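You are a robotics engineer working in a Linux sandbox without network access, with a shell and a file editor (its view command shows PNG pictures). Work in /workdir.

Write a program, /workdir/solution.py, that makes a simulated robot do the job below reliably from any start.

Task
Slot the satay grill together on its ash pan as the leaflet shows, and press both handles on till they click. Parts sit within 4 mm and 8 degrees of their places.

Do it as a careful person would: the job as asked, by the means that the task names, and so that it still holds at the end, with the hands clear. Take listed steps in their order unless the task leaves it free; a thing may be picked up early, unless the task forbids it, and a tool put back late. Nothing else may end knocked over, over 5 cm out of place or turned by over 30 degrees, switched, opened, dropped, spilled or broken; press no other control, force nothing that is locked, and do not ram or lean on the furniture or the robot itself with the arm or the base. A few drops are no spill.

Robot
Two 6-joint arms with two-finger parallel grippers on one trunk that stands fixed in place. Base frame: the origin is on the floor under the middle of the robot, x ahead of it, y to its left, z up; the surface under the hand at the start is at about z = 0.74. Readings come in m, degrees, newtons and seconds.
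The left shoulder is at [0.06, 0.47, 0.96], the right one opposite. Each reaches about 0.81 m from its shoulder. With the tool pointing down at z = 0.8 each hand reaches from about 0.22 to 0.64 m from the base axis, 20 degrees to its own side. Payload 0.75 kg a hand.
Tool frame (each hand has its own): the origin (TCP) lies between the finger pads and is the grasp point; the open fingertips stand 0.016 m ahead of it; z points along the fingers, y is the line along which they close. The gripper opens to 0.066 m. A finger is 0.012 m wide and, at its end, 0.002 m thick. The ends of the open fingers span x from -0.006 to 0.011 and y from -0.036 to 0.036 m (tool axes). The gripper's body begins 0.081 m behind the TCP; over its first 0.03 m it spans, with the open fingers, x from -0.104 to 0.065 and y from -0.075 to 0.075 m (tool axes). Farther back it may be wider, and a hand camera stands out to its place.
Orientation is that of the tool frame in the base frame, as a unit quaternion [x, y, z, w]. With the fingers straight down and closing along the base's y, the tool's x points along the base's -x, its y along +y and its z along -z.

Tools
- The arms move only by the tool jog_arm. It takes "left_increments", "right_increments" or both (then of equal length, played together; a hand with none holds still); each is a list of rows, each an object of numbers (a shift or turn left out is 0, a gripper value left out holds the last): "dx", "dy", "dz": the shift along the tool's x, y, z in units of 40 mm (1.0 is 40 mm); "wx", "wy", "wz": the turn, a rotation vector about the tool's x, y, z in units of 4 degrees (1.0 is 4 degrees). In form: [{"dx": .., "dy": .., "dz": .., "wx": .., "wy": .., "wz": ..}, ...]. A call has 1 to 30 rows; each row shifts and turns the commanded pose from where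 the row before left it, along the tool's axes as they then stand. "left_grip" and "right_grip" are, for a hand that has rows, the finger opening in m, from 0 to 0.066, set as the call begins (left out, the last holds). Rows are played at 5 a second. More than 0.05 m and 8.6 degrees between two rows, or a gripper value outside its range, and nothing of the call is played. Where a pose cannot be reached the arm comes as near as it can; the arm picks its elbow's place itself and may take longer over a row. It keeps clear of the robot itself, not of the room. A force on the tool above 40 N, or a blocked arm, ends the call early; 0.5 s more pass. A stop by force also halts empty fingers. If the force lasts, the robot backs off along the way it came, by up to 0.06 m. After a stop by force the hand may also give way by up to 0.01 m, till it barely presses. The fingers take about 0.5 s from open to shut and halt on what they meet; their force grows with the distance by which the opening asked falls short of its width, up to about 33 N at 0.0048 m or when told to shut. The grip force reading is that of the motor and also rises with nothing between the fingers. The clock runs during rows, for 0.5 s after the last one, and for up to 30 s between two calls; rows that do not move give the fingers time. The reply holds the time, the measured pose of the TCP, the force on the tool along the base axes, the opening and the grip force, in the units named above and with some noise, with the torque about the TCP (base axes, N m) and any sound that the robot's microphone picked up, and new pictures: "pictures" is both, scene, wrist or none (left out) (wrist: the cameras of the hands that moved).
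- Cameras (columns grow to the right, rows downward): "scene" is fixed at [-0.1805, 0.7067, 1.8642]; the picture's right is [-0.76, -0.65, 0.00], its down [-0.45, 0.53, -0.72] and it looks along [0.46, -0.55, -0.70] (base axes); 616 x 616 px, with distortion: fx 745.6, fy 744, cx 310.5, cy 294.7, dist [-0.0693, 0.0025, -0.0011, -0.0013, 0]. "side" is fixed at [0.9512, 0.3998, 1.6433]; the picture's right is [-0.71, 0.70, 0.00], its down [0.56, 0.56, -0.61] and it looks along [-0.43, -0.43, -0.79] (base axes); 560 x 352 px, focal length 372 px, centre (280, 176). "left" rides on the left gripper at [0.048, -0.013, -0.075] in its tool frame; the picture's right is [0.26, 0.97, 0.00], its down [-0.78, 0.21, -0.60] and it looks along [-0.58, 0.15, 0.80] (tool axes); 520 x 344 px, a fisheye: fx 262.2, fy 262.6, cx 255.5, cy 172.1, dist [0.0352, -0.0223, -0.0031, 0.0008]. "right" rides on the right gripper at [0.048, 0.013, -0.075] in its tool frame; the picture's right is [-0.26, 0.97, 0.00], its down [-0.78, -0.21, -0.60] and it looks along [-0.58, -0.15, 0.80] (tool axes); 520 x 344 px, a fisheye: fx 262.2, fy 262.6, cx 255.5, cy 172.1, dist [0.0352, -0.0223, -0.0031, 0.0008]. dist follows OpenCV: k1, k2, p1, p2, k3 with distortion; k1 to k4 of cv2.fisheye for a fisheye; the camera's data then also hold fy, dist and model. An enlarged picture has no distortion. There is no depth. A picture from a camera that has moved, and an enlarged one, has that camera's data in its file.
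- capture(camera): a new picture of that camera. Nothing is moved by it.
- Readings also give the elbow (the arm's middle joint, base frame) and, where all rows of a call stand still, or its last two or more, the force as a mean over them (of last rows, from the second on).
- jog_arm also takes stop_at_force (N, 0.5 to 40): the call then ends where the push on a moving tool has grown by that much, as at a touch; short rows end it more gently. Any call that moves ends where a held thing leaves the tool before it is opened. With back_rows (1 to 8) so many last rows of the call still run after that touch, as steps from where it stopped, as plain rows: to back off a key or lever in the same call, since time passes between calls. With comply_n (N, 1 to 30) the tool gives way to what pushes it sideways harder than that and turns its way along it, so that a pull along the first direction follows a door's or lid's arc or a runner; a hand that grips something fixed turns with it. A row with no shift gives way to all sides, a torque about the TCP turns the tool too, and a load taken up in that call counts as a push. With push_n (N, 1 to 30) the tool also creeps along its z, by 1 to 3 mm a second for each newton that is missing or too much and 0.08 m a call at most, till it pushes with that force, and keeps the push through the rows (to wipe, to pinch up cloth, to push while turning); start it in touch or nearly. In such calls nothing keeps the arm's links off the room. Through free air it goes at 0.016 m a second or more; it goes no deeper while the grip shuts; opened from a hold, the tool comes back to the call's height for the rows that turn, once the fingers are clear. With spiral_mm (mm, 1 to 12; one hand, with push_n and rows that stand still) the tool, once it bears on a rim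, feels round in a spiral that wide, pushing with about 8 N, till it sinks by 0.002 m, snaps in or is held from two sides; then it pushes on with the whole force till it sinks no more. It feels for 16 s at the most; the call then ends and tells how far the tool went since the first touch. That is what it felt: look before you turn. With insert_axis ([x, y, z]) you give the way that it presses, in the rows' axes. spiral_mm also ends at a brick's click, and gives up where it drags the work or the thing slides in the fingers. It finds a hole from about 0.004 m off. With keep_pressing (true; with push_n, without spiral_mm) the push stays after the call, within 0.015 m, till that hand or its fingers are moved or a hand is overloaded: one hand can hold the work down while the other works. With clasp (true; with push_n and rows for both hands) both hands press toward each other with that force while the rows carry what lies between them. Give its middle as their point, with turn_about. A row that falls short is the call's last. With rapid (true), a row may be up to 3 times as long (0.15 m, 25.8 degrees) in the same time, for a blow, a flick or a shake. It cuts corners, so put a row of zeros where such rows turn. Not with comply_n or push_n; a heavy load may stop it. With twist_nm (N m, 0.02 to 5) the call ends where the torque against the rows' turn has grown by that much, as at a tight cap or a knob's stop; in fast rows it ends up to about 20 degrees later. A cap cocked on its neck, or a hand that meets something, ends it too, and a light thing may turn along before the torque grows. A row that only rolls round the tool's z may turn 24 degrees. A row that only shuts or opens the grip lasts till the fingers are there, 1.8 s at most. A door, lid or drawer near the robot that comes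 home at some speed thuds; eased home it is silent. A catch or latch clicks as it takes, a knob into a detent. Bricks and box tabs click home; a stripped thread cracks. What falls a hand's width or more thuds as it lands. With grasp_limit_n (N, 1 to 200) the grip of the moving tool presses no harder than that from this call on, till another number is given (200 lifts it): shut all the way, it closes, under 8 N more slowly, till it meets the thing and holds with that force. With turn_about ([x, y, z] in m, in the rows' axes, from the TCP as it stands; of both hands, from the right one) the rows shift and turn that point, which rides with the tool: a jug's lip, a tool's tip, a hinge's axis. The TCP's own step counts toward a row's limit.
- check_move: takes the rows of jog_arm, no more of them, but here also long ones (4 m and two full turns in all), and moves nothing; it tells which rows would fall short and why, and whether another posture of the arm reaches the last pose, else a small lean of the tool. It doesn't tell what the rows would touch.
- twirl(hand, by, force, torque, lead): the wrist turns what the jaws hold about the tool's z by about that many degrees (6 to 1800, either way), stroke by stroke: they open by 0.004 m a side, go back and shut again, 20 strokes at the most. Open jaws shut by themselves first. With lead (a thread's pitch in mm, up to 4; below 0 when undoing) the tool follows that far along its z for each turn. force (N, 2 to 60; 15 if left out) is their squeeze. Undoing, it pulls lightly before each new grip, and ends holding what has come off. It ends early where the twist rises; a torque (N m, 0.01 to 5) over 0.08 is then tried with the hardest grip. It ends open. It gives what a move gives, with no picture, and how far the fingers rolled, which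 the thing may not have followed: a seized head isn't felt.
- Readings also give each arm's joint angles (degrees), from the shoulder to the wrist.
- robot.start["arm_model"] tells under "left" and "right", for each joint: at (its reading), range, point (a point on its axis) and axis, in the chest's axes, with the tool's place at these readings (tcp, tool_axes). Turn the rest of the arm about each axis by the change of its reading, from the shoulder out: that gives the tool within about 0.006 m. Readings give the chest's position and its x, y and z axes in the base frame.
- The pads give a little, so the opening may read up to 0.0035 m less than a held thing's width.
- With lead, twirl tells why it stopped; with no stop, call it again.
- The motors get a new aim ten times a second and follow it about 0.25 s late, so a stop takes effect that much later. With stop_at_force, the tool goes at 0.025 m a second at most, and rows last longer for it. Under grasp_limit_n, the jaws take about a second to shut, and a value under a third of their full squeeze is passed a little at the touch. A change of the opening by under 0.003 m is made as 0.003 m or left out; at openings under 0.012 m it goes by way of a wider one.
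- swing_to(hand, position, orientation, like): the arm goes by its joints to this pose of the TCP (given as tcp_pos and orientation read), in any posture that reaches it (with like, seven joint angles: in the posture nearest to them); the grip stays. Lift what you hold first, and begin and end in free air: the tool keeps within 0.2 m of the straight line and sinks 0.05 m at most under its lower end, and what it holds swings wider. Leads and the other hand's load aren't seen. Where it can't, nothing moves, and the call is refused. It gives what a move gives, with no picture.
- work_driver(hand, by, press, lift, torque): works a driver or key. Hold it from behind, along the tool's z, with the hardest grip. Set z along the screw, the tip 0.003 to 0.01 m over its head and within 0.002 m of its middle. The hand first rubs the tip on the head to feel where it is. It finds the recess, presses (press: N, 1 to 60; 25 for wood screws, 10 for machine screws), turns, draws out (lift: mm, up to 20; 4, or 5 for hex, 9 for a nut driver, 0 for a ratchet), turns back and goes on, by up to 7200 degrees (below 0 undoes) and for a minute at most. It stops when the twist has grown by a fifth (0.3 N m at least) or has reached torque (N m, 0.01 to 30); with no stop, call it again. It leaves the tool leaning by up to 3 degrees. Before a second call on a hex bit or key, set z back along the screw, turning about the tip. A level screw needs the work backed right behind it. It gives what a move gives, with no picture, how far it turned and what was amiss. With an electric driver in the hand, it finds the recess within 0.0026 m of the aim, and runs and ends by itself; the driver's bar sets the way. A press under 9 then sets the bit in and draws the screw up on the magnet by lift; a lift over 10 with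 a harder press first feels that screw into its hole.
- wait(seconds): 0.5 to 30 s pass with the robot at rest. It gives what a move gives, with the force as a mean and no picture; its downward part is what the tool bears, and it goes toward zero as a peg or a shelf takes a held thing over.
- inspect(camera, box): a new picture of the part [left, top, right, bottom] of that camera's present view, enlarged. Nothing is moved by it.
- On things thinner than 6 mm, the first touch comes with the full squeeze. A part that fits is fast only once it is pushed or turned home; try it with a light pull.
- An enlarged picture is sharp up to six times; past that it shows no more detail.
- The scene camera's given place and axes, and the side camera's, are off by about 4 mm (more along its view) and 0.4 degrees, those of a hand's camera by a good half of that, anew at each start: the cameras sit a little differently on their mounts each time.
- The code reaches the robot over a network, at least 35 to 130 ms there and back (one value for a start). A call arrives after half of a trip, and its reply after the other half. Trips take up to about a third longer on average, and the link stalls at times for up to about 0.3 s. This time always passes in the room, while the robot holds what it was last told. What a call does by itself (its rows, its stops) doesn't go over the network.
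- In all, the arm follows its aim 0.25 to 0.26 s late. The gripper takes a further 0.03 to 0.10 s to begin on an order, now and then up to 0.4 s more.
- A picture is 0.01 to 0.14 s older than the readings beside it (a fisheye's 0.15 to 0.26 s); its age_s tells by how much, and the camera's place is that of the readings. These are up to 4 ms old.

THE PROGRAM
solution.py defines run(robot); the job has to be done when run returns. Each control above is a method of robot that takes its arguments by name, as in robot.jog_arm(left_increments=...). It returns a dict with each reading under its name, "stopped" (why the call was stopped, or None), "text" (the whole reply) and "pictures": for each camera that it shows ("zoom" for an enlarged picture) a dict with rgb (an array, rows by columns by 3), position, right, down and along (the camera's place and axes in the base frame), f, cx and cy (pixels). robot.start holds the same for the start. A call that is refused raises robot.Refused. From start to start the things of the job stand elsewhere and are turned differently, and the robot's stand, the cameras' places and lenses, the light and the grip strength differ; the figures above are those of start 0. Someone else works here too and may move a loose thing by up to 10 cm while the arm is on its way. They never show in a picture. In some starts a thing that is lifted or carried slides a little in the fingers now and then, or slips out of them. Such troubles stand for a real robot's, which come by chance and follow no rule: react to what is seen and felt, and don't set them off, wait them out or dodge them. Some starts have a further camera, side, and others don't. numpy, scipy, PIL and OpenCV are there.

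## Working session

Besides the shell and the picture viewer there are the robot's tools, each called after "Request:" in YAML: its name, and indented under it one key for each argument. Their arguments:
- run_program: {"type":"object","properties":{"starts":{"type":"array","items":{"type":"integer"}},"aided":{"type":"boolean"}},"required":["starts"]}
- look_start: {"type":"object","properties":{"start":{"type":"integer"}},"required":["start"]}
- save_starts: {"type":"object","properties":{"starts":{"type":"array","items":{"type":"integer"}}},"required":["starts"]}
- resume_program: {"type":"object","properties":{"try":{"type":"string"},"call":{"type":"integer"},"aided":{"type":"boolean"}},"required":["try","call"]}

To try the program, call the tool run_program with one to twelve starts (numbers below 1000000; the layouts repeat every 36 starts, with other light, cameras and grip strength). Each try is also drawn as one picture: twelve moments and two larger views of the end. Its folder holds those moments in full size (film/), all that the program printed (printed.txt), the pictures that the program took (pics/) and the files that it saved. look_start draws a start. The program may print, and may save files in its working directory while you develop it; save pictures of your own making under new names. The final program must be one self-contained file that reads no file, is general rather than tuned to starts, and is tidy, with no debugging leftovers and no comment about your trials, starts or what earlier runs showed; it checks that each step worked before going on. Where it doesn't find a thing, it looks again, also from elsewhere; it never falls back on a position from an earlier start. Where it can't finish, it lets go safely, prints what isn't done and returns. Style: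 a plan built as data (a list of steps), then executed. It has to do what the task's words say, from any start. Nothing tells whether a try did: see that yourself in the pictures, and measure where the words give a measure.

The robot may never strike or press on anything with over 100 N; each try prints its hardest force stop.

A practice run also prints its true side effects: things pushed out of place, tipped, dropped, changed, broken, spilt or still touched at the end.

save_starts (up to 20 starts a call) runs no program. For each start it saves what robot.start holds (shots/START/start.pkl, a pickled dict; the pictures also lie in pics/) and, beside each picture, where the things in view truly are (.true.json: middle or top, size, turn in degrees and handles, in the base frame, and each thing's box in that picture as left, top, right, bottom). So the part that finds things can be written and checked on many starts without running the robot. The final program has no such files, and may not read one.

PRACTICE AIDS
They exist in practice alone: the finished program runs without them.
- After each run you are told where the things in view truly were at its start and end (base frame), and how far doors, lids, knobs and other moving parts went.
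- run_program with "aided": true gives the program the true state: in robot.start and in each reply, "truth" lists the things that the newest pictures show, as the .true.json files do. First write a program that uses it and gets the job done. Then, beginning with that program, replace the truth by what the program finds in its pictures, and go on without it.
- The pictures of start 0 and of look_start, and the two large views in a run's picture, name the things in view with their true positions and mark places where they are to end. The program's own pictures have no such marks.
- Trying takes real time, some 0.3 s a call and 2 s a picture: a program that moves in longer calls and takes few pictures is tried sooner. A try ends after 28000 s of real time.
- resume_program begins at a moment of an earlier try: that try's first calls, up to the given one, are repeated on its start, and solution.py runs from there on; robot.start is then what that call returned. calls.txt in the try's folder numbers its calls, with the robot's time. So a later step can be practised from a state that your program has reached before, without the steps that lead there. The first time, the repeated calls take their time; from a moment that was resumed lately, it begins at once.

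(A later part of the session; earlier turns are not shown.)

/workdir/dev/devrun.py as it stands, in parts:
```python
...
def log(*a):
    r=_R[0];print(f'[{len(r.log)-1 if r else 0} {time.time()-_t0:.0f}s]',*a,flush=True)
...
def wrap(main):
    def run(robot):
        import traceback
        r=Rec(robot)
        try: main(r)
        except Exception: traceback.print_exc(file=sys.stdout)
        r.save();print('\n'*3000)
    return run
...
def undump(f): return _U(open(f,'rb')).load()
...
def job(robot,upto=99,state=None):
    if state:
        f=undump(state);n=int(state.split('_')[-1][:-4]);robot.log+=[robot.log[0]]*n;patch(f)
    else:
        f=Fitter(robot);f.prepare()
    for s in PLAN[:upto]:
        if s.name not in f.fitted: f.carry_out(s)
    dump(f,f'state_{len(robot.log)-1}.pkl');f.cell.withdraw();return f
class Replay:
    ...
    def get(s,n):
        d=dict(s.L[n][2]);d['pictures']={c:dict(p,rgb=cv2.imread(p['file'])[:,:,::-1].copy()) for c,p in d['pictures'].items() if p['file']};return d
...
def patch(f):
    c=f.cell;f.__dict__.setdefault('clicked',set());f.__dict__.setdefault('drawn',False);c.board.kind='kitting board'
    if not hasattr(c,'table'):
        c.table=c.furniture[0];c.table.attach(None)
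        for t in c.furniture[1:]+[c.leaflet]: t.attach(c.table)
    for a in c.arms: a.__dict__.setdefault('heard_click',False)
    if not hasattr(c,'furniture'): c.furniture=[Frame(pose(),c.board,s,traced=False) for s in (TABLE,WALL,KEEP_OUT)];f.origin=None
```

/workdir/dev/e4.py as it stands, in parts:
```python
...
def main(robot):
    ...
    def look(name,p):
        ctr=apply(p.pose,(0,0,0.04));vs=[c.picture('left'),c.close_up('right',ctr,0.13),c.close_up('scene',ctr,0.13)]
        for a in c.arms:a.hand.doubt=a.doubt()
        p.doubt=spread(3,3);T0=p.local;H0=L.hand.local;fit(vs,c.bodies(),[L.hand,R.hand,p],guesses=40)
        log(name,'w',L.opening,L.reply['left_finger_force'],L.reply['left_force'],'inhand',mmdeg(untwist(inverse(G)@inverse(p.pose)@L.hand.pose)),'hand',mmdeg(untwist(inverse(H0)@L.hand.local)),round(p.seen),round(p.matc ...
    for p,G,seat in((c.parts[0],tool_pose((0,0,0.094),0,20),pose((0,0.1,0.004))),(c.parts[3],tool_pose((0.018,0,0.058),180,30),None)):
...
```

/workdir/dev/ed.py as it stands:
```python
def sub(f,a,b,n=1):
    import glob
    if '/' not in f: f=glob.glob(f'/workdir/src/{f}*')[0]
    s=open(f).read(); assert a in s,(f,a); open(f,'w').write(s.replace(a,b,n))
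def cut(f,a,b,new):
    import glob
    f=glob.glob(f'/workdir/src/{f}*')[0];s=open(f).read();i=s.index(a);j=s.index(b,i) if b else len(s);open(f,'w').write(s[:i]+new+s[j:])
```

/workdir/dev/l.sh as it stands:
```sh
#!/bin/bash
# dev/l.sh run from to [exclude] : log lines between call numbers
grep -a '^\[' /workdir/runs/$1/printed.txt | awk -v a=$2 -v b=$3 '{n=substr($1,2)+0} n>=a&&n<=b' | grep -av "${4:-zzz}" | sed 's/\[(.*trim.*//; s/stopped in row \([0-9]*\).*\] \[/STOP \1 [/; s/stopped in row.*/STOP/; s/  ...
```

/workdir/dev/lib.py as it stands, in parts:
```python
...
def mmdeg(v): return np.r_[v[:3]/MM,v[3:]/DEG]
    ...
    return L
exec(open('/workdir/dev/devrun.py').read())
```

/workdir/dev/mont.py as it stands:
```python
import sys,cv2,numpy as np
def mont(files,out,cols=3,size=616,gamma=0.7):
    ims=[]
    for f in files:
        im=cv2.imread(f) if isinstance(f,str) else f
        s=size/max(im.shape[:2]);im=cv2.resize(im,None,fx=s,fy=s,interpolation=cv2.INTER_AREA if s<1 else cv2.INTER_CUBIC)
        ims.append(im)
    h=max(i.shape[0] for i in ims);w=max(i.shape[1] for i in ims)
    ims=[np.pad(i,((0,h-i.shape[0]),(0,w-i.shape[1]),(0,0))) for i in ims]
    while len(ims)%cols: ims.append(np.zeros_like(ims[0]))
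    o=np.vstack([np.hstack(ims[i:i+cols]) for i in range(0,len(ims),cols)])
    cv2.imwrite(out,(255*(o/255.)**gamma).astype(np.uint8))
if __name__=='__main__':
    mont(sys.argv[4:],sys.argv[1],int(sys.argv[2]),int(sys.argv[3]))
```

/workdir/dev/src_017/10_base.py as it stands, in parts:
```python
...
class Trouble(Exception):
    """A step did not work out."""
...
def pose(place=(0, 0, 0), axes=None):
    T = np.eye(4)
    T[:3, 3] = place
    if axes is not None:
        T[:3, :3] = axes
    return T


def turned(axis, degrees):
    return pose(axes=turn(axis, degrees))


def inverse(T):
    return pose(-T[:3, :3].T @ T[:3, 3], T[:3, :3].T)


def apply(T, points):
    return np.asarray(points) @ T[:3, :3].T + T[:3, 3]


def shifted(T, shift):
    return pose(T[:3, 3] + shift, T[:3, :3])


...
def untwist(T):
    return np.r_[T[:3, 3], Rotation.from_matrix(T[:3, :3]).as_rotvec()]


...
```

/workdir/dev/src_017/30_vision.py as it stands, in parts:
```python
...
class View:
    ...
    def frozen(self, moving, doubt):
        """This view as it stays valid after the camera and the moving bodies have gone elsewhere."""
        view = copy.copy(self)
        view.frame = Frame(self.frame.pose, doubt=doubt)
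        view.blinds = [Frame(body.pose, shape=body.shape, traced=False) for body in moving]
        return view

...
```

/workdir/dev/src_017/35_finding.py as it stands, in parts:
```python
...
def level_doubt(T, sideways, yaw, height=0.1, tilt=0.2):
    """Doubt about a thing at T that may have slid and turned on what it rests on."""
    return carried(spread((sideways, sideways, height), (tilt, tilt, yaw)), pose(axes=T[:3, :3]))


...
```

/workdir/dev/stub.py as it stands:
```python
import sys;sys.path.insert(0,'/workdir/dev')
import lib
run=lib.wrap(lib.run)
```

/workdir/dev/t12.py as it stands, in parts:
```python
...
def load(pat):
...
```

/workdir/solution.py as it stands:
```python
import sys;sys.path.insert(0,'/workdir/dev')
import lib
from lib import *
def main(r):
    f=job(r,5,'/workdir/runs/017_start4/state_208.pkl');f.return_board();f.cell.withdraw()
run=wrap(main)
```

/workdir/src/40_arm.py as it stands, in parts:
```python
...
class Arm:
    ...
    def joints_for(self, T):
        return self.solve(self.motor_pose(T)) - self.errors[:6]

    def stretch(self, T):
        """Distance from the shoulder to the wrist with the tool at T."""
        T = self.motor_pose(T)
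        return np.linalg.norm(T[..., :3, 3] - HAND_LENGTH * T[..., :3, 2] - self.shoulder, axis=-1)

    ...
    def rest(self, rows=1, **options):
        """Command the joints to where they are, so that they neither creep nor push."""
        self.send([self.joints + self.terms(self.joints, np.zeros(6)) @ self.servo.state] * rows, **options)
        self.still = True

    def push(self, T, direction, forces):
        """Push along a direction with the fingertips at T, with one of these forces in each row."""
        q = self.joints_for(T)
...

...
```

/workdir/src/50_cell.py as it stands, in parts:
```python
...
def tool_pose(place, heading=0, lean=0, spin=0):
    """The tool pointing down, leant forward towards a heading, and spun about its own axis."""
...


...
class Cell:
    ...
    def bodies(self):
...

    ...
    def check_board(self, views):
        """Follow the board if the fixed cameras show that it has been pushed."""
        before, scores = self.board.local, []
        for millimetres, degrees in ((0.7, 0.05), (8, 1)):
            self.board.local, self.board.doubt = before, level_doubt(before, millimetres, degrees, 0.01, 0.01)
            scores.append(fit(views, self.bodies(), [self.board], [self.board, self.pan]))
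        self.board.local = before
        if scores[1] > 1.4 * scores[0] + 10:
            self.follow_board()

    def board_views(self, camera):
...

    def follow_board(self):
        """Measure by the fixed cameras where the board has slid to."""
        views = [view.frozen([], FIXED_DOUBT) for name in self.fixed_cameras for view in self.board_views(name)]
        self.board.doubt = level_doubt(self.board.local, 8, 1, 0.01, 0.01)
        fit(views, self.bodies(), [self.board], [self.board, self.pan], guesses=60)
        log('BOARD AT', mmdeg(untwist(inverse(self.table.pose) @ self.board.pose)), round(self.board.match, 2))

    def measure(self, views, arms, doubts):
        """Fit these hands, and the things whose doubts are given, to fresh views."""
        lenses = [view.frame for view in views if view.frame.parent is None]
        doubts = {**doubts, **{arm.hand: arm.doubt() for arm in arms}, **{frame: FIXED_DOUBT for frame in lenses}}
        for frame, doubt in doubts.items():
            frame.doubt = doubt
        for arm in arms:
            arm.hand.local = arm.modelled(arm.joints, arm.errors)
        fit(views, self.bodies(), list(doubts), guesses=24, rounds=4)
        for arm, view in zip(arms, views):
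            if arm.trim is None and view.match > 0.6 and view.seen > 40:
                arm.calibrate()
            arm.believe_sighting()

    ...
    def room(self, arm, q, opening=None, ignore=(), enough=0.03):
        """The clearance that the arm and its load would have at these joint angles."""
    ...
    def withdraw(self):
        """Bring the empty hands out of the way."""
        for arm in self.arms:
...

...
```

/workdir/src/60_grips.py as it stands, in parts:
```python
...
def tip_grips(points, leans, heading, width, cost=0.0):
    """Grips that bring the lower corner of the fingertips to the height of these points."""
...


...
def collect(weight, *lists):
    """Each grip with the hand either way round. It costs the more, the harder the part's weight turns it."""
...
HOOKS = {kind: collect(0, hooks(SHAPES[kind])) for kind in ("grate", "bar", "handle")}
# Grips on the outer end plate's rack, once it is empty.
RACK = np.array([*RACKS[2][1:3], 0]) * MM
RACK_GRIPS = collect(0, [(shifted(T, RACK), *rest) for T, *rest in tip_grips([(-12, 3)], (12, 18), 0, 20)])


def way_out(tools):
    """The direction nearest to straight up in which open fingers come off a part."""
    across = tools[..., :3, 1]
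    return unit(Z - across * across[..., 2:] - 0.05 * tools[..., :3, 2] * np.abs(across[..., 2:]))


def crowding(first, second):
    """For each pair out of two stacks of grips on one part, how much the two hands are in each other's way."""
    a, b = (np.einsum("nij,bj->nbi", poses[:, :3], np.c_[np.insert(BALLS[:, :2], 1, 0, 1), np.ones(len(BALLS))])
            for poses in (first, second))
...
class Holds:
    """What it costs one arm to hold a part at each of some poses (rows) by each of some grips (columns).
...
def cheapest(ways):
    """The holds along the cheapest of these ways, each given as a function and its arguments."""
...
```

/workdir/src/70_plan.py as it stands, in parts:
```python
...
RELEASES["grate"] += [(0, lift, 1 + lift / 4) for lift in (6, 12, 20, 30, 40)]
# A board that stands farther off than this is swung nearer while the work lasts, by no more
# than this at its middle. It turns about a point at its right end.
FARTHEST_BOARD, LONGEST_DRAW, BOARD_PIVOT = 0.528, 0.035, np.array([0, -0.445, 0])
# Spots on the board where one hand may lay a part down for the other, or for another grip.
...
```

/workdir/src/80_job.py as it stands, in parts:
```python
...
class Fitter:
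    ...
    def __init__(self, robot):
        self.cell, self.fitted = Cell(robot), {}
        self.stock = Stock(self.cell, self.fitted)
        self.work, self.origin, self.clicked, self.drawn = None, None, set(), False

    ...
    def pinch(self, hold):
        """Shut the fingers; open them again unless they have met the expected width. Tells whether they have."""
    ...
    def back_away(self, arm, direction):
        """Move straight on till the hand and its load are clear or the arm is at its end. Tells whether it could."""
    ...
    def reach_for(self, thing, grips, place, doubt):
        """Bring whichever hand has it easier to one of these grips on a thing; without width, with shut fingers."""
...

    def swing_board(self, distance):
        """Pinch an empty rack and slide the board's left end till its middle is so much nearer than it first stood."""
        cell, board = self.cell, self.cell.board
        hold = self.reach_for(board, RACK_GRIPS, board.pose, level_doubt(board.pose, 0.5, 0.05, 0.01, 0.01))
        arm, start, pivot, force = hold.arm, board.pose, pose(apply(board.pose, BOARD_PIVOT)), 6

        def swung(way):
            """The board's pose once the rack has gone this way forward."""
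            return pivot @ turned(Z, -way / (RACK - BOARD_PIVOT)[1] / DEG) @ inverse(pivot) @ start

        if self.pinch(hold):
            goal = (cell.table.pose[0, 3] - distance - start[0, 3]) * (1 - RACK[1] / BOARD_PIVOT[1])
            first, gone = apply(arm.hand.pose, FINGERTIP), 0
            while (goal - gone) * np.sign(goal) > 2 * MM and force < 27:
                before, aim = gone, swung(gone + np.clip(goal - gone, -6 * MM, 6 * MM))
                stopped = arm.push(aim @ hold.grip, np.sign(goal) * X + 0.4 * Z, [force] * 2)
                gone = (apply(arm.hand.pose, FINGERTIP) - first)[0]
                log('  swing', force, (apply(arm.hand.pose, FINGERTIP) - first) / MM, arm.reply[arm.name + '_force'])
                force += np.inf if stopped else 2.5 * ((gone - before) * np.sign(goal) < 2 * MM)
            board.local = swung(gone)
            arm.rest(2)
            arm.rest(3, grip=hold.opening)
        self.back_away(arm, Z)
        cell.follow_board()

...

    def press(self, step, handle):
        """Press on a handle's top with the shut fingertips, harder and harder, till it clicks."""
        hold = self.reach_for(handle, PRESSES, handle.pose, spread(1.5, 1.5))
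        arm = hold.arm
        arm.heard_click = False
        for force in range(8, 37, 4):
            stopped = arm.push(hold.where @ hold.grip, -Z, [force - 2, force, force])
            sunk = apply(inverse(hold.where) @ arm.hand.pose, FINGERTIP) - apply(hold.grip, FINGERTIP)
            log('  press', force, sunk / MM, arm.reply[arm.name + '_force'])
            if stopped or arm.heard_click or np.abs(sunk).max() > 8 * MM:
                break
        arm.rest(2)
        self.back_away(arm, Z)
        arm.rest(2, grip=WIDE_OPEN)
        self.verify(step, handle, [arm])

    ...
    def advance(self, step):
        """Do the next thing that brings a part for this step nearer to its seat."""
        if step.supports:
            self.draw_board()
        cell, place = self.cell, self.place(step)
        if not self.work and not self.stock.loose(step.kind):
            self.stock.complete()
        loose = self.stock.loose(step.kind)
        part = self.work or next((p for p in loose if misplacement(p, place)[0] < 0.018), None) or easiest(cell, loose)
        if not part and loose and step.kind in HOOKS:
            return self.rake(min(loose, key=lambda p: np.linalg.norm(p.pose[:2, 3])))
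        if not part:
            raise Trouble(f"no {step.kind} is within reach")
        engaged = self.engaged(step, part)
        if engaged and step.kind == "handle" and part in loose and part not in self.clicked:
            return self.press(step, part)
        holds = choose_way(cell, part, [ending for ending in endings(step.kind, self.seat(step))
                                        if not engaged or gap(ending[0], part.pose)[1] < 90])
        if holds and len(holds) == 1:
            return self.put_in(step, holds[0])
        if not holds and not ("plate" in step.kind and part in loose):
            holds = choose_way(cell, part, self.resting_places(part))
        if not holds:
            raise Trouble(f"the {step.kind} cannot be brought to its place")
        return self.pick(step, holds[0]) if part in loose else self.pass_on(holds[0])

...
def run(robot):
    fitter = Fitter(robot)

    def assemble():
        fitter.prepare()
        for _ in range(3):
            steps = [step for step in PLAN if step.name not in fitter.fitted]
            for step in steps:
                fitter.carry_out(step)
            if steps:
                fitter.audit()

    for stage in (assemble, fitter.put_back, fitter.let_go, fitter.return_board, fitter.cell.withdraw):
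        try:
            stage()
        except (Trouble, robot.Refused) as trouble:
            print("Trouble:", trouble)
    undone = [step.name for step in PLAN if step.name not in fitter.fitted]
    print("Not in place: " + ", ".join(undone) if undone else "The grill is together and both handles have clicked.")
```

```bash
cd /workdir; dev/l.sh 019_start4 0 999 'travel\|aim\|glide' 150 | cut -c1-130; grep -a -A8 Traceback runs/019_start4/printed.txt; grep -a 'Error\|Trouble' runs/019_start4/printed.txt
```

```text
[208] STEP far side plate t 286.2
[213] see kitting board 154 0.82 [-0.21 0.41 -0. -0. 0. 0.01] 
[217] grasp left kitting board 19.900000000000002 [-0.38 -0.26 -0.53 -0.04 -0.08 -0.11]
[218] swing 6 [-0.44 -0.29 0.37] [29.1, -8.9, -13.8]
[219] swing 8.5 [-1.52 -0.4 0.58] [24.0, -7.1, -15.7]
[220] swing 11.0 [-5.94 -1.08 0.31] [24.9, -8.6, -13.3]
[221] swing 11.0 [-10.85 -1.83 0.64] [26.5, -10.7, -13.4]
[222] swing 11.0 [-16.35 -2.26 1.04] [23.8, -8.4, -10.0]
[223] swing 11.0 [-20.95 -3.05 1.15] [24.1, -8.3, -12.0]
[224] swing 11.0 [-24.6 -3.79 1.24] [24.1, -8.3, -12.2]
[225] swing 11.0 [-28.18 -4.41 1. ] [19.0, -6.4, -15.0]
[226] swing 11.0 [-29.09 -4.56 1.24] [27.6, -9.1, -14.9]
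[227] swing 13.5 [-33.26 -5.32 1.3 ] [25.5, -11.1, -13.7]
[228] swing 13.5 [-38.58 -5.7 1.26] [26.5, -11.5, -12.8]
[229] swing 13.5 [-43.97 -6.67 1.6 ] [26.0, -10.6, -6.4]
[230] swing 13.5 [-49.73 -7.51 1.37] [22.8, -9.4, -7.3]
[231] swing 13.5 [-53.18 -8.03 2.34] [25.7, -11.5, -11.2]
[232] swing 13.5 [-57.35 -8.44 2.42] [25.3, -11.1, -11.4]
[233] swing 13.5 [-57.57 -8.52 2.54] [28.7, -11.6, -14.3]
[234] swing 16.0 [-57.98 -8.9 2.45] [26.0, -9.7, -13.7]
[235] swing 18.5 [-60.04 -8.8 2.87] [23.3, -9.6, -11.7]
[244] BOARD AT [-30.44 -2.06 0. 0.01 0.01 3.76] 0.92
[244] way directly 16.9 l#2 c2.0 lean50 at(27,56) w3/31 s484 n3 | l#6 c14.9 lean51 at(27,56) w3/31 s581 n46
[249] see side plate 93 0.88 [-0.28 -0.44 -0.12 -4.28 0.08 -0.1 ] 
[253] grasp left side plate 2.8 [ 1.06 0.28 -0.4 0.09 0.07 0.08]
[254] way directly 14.9 l#6 c14.9 lean51 at(27,55) w3/31 s580 n2
[262] see side plate 90 0.93 [-0.03 0.08 -0.82 0.02 -0.04 0.05] 
[263] line [ 0.4 -0.01 0.07 0.04 0.22 0.06]
[264] down 53 [ 0.52 -7.92 50.99 0.18 0.05 -0.01] [-3.2, 2.8, 0.0]
[265] down 40 [ 0.17 -6.26 38.92 0.14 -0.08 0.08] [-5.8, 3.6, 1.4]
[266] down 28 [-0.47 -4.41 28.1 -0.07 0.11 -0.04] [4.5, -3.0, 0.8]
[267] down 24 [-1.38 -4.16 26.31 0.06 0.41 0.09] [-8.0, 5.7, 1.2]
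[268] down 24 [-0.93 -4.51 25.72 -0.05 0.33 0.18] [-1.5, -0.5, -6.5]
[269] down 24 [-1.49 -4.7 25.79 -0.06 0.27 0.16] [16.0, -9.7, -6.2]
[275] see side plate 79 0.91 [ 0.32 0.07 -0.33 0.04 -0.26 -0.19] 
[276] down 24 [-0.49 -4.51 24.57 0.05 0.2 0.34] [7.6, -4.2, 1.6]
[284] see side plate 94 0.91 [ 1.09 0.15 -0.28 0.12 -0.08 0.17] 
[284] PLACED far side plate 1.1 mm 0.2 deg [46.86 1.14 21.71]
[284] STEP near side plate t 396.1
[284] way directly 2.5 l#2 c0.8 lean30 at(27,56) w3/31 s552 n12 | l#0 c1.7 lean30 at(27,56) w3/31 s567 n14
[290] see side plate 86 0.96 [-0.24 -0.45 -0.28 -4.38 0.01 -0.05] 
[295] grasp left side plate 2.8 [ 1.34 -0.36 0.53 -0.19 0. 0.39]
[296] way directly 1.4 l#0 c1.4 lean30 at(26,57) w3/31 s568 n1
[305] see side plate 125 0.91 [ 0.91 0.11 0.33 0.13 -0.78 0.02] 
[306] line [ 0.24 -0.07 -0.65 0.02 0.07 0.24]
[307] down 53 [ 0.47 -0.71 52.64 -0.13 -0.02 0.31] [3.7, -1.4, 1.0]
[308] down 40 [ 0.18 -0.63 39.54 -0.07 -0.01 0.27] [2.3, -2.2, 1.2]
[309] down 28 [ 0.61 -0.14 26.8 -0.03 -0.02 0.28] [4.5, -1.9, 0.4]
[310] down 14 [ 0.07 0.3 12.75 0.07 0.09 0.22] [2.2, -2.5, 1.1]
[311] down -2 [ 0.3 0.28 -3.03 0.1 0. 0.21] [-3.2, 3.1, 2.2]
[319] see side plate 158 0.85 [ 0.38 0.17 -0.45 -0.04 -0.01 0.14] 
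[319] PLACED near side plate 0.6 mm 0.1 deg [-47.23 0.3 21.55]
[326] see kitting board 207 0.84 [ 0.38 0.28 0. -0. -0. 0.01] 
[330] grasp left kitting board 19.900000000000002 [ 0.53 0.16 0.32 -0.02 0.21 -0.09]
[331] swing 6 [ 0.28 0.37 -0.24] [-26.2, 8.6, 8.3]
[332] swing 8.5 [ 0.36 0.36 -0.13] [-28.0, 9.9, 5.8]
[333] swing 11.0 [ 0.59 0.36 -0.12] [-31.8, 10.6, 5.3]
[334] swing 13.5 [5.48 0.69 0.94] [-20.9, 7.7, 3.0]
[335] swing 13.5 [10.28 1.12 1.44] [-26.6, 9.7, 1.0]
[336] swing 13.5 [15.95 1.39 2.31] [-28.5, 10.5, 2.6]
[337] swing 13.5 [22.65 1.89 3.23] [-23.9, 8.3, 1.2]
[338] swing 13.5 [30.21 2.17 4. ] [-26.9, 10.2, 2.5]
[339] swing 13.5 [38.17 2.76 4.68] [-25.5, 8.4, 3.8]
[340] swing 13.5 [47.13 3.25 5.31] [-26.3, 8.6, 2.4]
[341] REPLY ['STOP 2 [2.9, -1.3, -0.2]
[341] swing 13.5 [66.76 0.6 12.57] [2.9, -1.3, -0.2]
[350] BOARD AT [14.1 -2.44 0. 0.02 0.01 1.06] 0.16
[361] BOARD AT [29.3 1.93 0. 0.01 0.01 3.6 ] 0.29
[361] see kitting board 208 0.27 [16.11 4.43 0. -0. 0. 2.52] 
Traceback (most recent call last):
  File "<string>", line 24, in run
  File "solution.py", line 5, in main
    f=job(r,5,'/workdir/runs/017_start4/state_208.pkl');f.return_board();f.cell.withdraw()
                                                        ~~~~~~~~~~~~~~^^
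  File "/workdir/src/80_job.py", line 283, in return_board
    self.swing_board(0)
    ~~~~~~~~~~~~~~~~^^^
  File "/workdir/src/80_job.py", line 251, in swing_board
    raise Trouble(f"the {thing.kind} is not seen where it was")
lib.Trouble: the kitting board is not seen where it was
```

```bash
cd /workdir; python3 - <<'E'
import sys;sys.path.insert(0,'/workdir/dev')
from ed import *
cut('60','# Grips on the outer end plate','def way_out','''RACK = np.array([*RACKS[2][1:3], 0]) * MM


def rack_grips(way, pinching):
    """Holds by which the outer end plate's empty rack is moved forward (1) or back (-1): pinched, or pushed at its end."""
    if pinching:
        poses = [T for T, *_ in tip_grips([(-26 * way, 3)], (10, 16), 0, 0)]
    else:
        poses = [tool_pose(np.array([-46 * way, 0, 3]) * MM, 0, 9 + 6 * way, 90) @ pose(-FINGERTIP * Z)]
    return collect(0, [(shifted(T, RACK), 20 * pinching, 0) for T in poses])


''')
cut('50','    def follow_board(','    def measure(','''    def follow_board(self, guesses):
        """Measure by the fixed cameras where the board has slid to, starting from each of these poses."""
        views = [view.frozen([], FIXED_DOUBT) for name in self.fixed_cameras for view in self.board_views(name)]
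        found = []
        for T in guesses:
            self.board.local, self.board.doubt = T, level_doubt(T, 6, 0.8, 0.01, 0.01)
            found.append((fit(views, self.bodies(), [self.board], [self.board, self.pan], guesses=60), self.board.local))
        self.board.local = max(found, key=lambda f: f[0])[1]
        log('BOARD AT', mmdeg(untwist(inverse(self.table.pose) @ self.board.pose)), [round(f[0]) for f in found])

''')
sub('50','            self.follow_board()','            self.follow_board([before])')
cut('80','    def swing_board(','    def press(self','''    def swing_board(self, goal, pinching):
        """Slide the board's left end this far forward by an empty rack, which is pinched and lightened or just pushed."""
        cell, board, way = self.cell, self.cell.board, np.sign(goal)
        hold = self.reach_for(board, rack_grips(way, pinching), board.pose, level_doubt(board.pose, 0.5, 0.05, 0.01, 0.01))
        arm, start, pivot = hold.arm, board.pose, pose(apply(board.pose, BOARD_PIVOT))

        def swung(distance):
            return pivot @ turned(Z, -way * distance / (RACK - BOARD_PIVOT)[1] / DEG) @ inverse(pivot) @ start

        stopped, slack = pinching and not self.pinch(hold), (2 if pinching else 6) * MM
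        first, gone, force = apply(start @ hold.grip, FINGERTIP), 0, 8
        while not stopped and gone < abs(goal) + slack - 2 * MM and force < 25:
            stopped = arm.push(swung(gone + 3 * MM) @ hold.grip, way * X + (0.7 if pinching else 0.1) * Z, [force] * 2)
            before, gone = gone, way * (apply(arm.hand.pose, FINGERTIP) - first)[0]
            log('  swing', force, (apply(arm.hand.pose, FINGERTIP) - first) / MM, arm.reply[arm.name + '_force'])
            force += np.clip(2 - 0.6 * (gone - before) / MM, -1, 2)
        arm.rest(2)
        arm.rest(3, grip=hold.opening)
        self.back_away(arm, Z)
        cell.follow_board([swung(share * gone) for share in np.linspace(0, 1, 5)])

    def shift_board(self, nearer, within):
        """Swing the board till its middle is so much nearer than it first stood. Tells whether it got there."""
        def miss():
            return (self.cell.table.pose - self.cell.board.pose)[0, 3] - nearer

        for pinching in (True, False, True):
            if abs(miss()) > within:
                self.swing_board(miss() * (1 - RACK[1] / BOARD_PIVOT[1]), pinching)
        return abs(miss()) <= within

    def draw_board(self):
        """Bring the board nearer if its far half is beyond the arms."""
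        excess = self.cell.table.pose[0, 3] - FARTHEST_BOARD
        if excess > 0.01 and not self.drawn:
            self.drawn = True
            if not self.shift_board(min(excess, LONGEST_DRAW), 6 * MM):
                raise Trouble("the kitting board does not come nearer")

    def return_board(self):
        if self.drawn and not self.shift_board(0, 2 * MM):
            raise Trouble("the kitting board is not quite back where it stood")

''')
sub('70','0.528, 0.035','0.525, 0.036')
E
cat > dev/e8.py <<'E'
import sys;sys.path.insert(0,'/workdir/dev')
import lib
from lib import *
def main(r):
    f=job(r,3,'/workdir/runs/017_start4/state_208.pkl');f.draw_board();f.return_board();f.swing_board(-.04,False);f.swing_board(.04,False);f.return_board();f.cell.withdraw()
run=wrap(main)
E
cp dev/e8.py solution.py; python3 - <<'E'
import sys;sys.path.insert(0,'/workdir/dev')
from lib import *
f=undump(f'/workdir/runs/017_start4/state_208.pkl');patch(f);c=f.cell
for dx in (0,-.064):
  c.board.local=shifted(c.board.local,dx*X)
  for w in (-1,1):
    for p in (True,False):
        T=[Holds(c,a,c.board,rack_grips(w,p),[c.board.pose],0,.045) for a in c.arms]
        h=cheapest([(directly,t,t) for t in T])[0];W=h.where@h.grip;print(w,p,h.arm.stretch(W).round(3),h.arm.joints_for(W),c.room(h.arm,h.arm.joints_for(W),h.opening if h.width else 0).round(4),T[0].costs.min().round(1))
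for s in (1,2,3,4,6,8,13,17):
    L=pickle.load(open(f'/workdir/runs/017_start{s}/log.pkl','rb'));print(s,[max(r.get(h+'_finger_force',0) for _,_,r in L) for h in HANDS],end=' ')
E
```

```text
-1 True 0.441 [20.25 34.97 97.87 -6.46 35.39 25.04] 0.0035 0.6
-1 False 0.482 [ 18.89  40.85  85.75  -2.3   47.97 -69.57] 0.0024 0.4
1 True 0.393 [ 22.86  28.67 110.52  -8.2   29.28  29.45] 0.0035 1.6
1 False 0.356 [ 25.97  25.17 119.4  -18.27  20.23 -48.02] 0.0021 2.9
-1 True 0.381 [ 23.55  27.32 113.24  -8.7   27.99  30.65] 0.0035 0.6
-1 False 0.422 [ 21.68  32.28 102.92  -2.74  39.44 -66.3 ] 0.0024 0.4
1 True 0.334 [ 27.08  21.81 124.29 -11.48  22.85  37.01] 0.0035 1.8
1 False 0.299 [ 31.3   19.02 132.09 -27.59  15.21 -33.3 ] 0.0021 5.1
1 [27.6, 27.7] 2 [33.7, 33.8] 3 [26.7, 26.7] 4 [25.7, 25.6] 6 [31.7, 31.7] 8 [33.5, 33.6] 13 [33.8, 33.9] 17 [33.7, 33.7] 
```

Request:
resume_program:
  try: "017_start4"
  call: 208

```text
start 4: the program ran to its end; ended at 424 s after 119 calls; force stops 1, the hardest at 45 N; side effects: none; picture: runs/020_start4/film.png
truly, at the start (base frame, m): end plate middle [0.49, 0.18, 0.802], turned -90.0 degrees; end plate middle [0.49, 0.32, 0.802], turned -90.0 degrees; dividing plate middle [0.49, 0.25, 0.781], turned -90.0 degrees; side plate middle [0.672, 0.265, 0.784], turned -90.0 degrees; side plate middle [0.612, 0.265, 0.784], turned -90.0 degrees; charcoal grate middle [0.679, -0.257, 0.773], turned -172.0 degrees; charcoal grate middle [0.648, -0.37, 0.773], turned -90.0 degrees; grill bar middle [0.627, -0.466, 0.751], turned -72.0 degrees; grill bar middle [0.436, -0.184, 0.754], turned 26.0 degrees; grill bar middle [0.494, -0.269, 0.754], turned -90.0 degrees; grill bar middle [0.494, -0.307, 0.754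], turned -90.0 degrees; grill bar middle [0.458, -0.347, 0.754], turned 104.0 degrees; wooden handle middle [0.517, -0.437, 0.762], turned -26.0 degrees; wooden handle middle [0.443, -0.468, 0.759], turned 179.0 degrees; grill kitting board middle [0.56, -0.025, 0.753], turned -90.0 degrees; ash pan middle [0.575, -0.025, 0.76], turned -90.0 degrees
truly, at the end (base frame, m): end plate middle [0.536, 0.073, 0.808], turned -86.0 degrees; end plate middle [0.55, -0.126, 0.808], turned -86.0 degrees; dividing plate middle [0.542, -0.027, 0.787], turned 94.0 degrees; side plate middle [0.617, 0.27, 0.784], turned -86.0 degrees; side plate middle [0.557, 0.266, 0.784], turned -86.0 degrees; charcoal grate middle [0.663, -0.251, 0.773], turned -168.0 degrees; charcoal grate middle [0.64, -0.365, 0.773], turned -86.0 degrees; grill bar middle [0.627, -0.466, 0.749], turned -72.0 degrees; grill bar middle [0.415, -0.195, 0.754], turned 30.0 degrees; grill bar middle [0.479, -0.275, 0.754], turned -86.0 degrees; grill bar middle [0.482, -0.313, 0.754], turned -86.0 degrees; grill bar middle [0.449, -0.356, 0.754], turned 108.0 degrees; wooden handle middle [0.514, -0.441, 0.762], turned -22.0 degrees; wooden handle middle [0.443, -0.478, 0.759], turned -176.0 degrees; grill kitting board middle [0.528, -0.027, 0.753], turned -86.0 degrees; ash pan middle [0.543, -0.026, 0.76], turned -86.0 degrees
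```

```bash
cd /workdir; dev/l.sh 020_start4 0 999 'travel\|aim\|glide' 150 | sed 's/\(swing [0-9]*\.[0-9]\)[0-9]*/\1/' | cut -c1-110 | awk '!/swing/ || NR%3==0'; grep -a 'Error\|Trouble' runs/020_start4/printed.txt
```

```text
[215] see kitting board 146 0.83 [0.04 0.1 0. 0. 0. 0.01] 
[219] grasp left kitting board 19.900000000000002 [-0.3 0.06 -0.49 -0.14 -0.19 -0. ]
[220] swing 8 [-0.72 -0.23 -0.11] [27.2, -8.1, -14.5]
[223] swing 12.8 [-2.81 -0.2 0.29] [26.2, -6.1, -17.7]
[226] swing 14.3 [-13.15 -1.15 0.17] [25.3, -8.1, -14.4]
[229] swing 14.0 [-23.58 -2.05 1.34] [23.4, -7.4, -13.2]
[232] swing 13.8 [-31.61 -3.39 1.89] [27.7, -10.3, -16.6]
[235] swing 14.4 [-42.36 -4.35 1.87] [25.0, -9.2, -14.6]
[238] swing 16.3 [-49.92 -5.17 1.91] [23.6, -9.3, -15.2]
[241] swing 14.8 [-59.78 -6.59 2.23] [29.2, -9.9, -15.3]
[252] BOARD AT [-34.64 -2.35 0. 0. 0. 4.34] [84, 178, 656, 662, 666]
[257] see kitting board 173 0.85 [-0.08 0.13 0. 0. -0. -0. ] 
[261] grasp left kitting board 19.900000000000002 [ 0.25 0.17 0.13 -0.07 -0.25 0.04]
[262] swing 8 [0.29 0.18 0.43] [-21.0, 7.1, -8.7]
[265] swing 12.9 [4.95 0.56 2.29] [-24.6, 11.4, -3.9]
[268] REPLY ['STOP 2 [4.5, -2.7, 0.0]
[277] BOARD AT [-33.63 -2.24 0.01 0. 0.01 4.22] [713, 708, 706, 700, 698]
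[282] see kitting board 167 0.9 [-0.11 -0.1 0. 0. -0. -0. ] 
[288] swing 7.7 [10.68 -3.19 4.35] [-23.3, 2.8, 18.0]
[291] swing 13.5 [10.83 -3.08 4.51] [-31.6, 6.9, 17.7]
[293] REPLY ['STOP 2 [-1.1, 0.3, 1.0]
[293] swing 17.2 [ 8.76 -2.61 3.45] [-1.1, 0.3, 1.0]
[302] BOARD AT [-33.36 -2.31 0.01 0.02 0.01 4.19] [907, 896, 903, 904, 904]
[307] see kitting board 175 0.85 [-0.09 0.09 0. -0. -0. 0.01] 
[311] grasp left kitting board 19.900000000000002 [ 0.42 0.16 -0.36 0.12 0.09 0.23]
[314] swing 11.3 [2.01 0.79 0.81] [-21.5, 9.6, -8.4]
[317] swing 12.8 [13.91 1.46 5.94] [-23.4, 10.1, -4.1]
[318] REPLY ['STOP 2 [5.4, -2.2, 1.1]
[327] BOARD AT [-32.35 -2.24 0.01 0.02 0.02 4.07] [706, 703, 704, 699, 695]
    raise Trouble("the kitting board is not quite back where it stood")
lib.Trouble: the kitting board is not quite back where it stood
```

```bash
cd /workdir; python3 - <<'E'
import sys;sys.path.insert(0,'/workdir/dev')
from ed import *
cut('60','RACK = np.array','def way_out','''# The outer end plate's rack, by which the board can be held once it is empty.
RACK = np.array([*RACKS[2][1:3], 0]) * MM
RACK_GRIPS = collect(0, [(shifted(T, RACK), *rest) for T, *rest in tip_grips([(15, 2.5)], (10, 16), 0, 20)])


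''')
cut('80','    def swing_board(','    def press(self','''    def draw_board(self, distance):
        """Pinch an empty rack and draw the board's left end this much nearer, bearing a part of its weight."""
        cell, board = self.cell, self.cell.board
        hold = self.reach_for(board, RACK_GRIPS, board.pose, level_doubt(board.pose, 0.5, 0.05, 0.01, 0.01))
        arm, start = hold.arm, board.pose

        def swung(way):
            return start @ pose(BOARD_PIVOT) @ turned(Z, way / (RACK - BOARD_PIVOT)[1] / DEG) @ pose(-BOARD_PIVOT)

        stopped, gone, force = not self.pinch(hold), 0, 9
        while not stopped and gone < distance and force < 23:
            stopped = arm.push(swung(gone + 4 * MM) @ hold.grip, 0.55 * Z - X, [force] * 2)
            before, gone = gone, (apply(start @ hold.grip, FINGERTIP) - apply(arm.hand.pose, FINGERTIP))[0]
            log('  swing', round(force, 1), round(gone / MM, 1), arm.reply[arm.name + '_force'])
            force += np.clip(2 - 0.5 * (gone - before) / MM, -1, 2)
        arm.rest(2)
        arm.rest(3, grip=hold.opening)
        self.back_away(arm, Z)
        cell.follow_board([swung(share * gone) for share in np.linspace(0, 1, 5)])

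    def bring_board_near(self):
        """Swing the board nearer if its far half is beyond the arms."""
        first = self.cell.table.pose[0, 3]
        while self.draws < 2:
            excess = self.cell.board.pose[0, 3] - max(FARTHEST_BOARD, first - LONGEST_DRAW)
            if excess < 0.012:
                return
            self.draws += 1
            self.draw_board(excess * (1 - RACK[1] / BOARD_PIVOT[1]))

''')
sub('80','''        if step.supports:
            self.draw_board()
''','''        if step.supports and not self.work:
            self.bring_board_near()
''')
sub('80','self.clicked, self.drawn = None, None, set(), False','self.clicked, self.draws = None, None, set(), 0')
sub('80','fitter.let_go, fitter.return_board,','fitter.let_go,')
sub('70','''is swung nearer while the work lasts, by no more
# than this at its middle. It turns about a point at its right end.''','''is swung nearer, by no more than this at its
# middle. It turns about a point at its right end.''')
sub('/workdir/dev/devrun.py',"setdefault('drawn',False)","setdefault('draws',0)")
E
cp dev/stub.py solution.py; python3 -c "
import sys;sys.path.insert(0,'dev');import lib"
```

```text
(no output)
```

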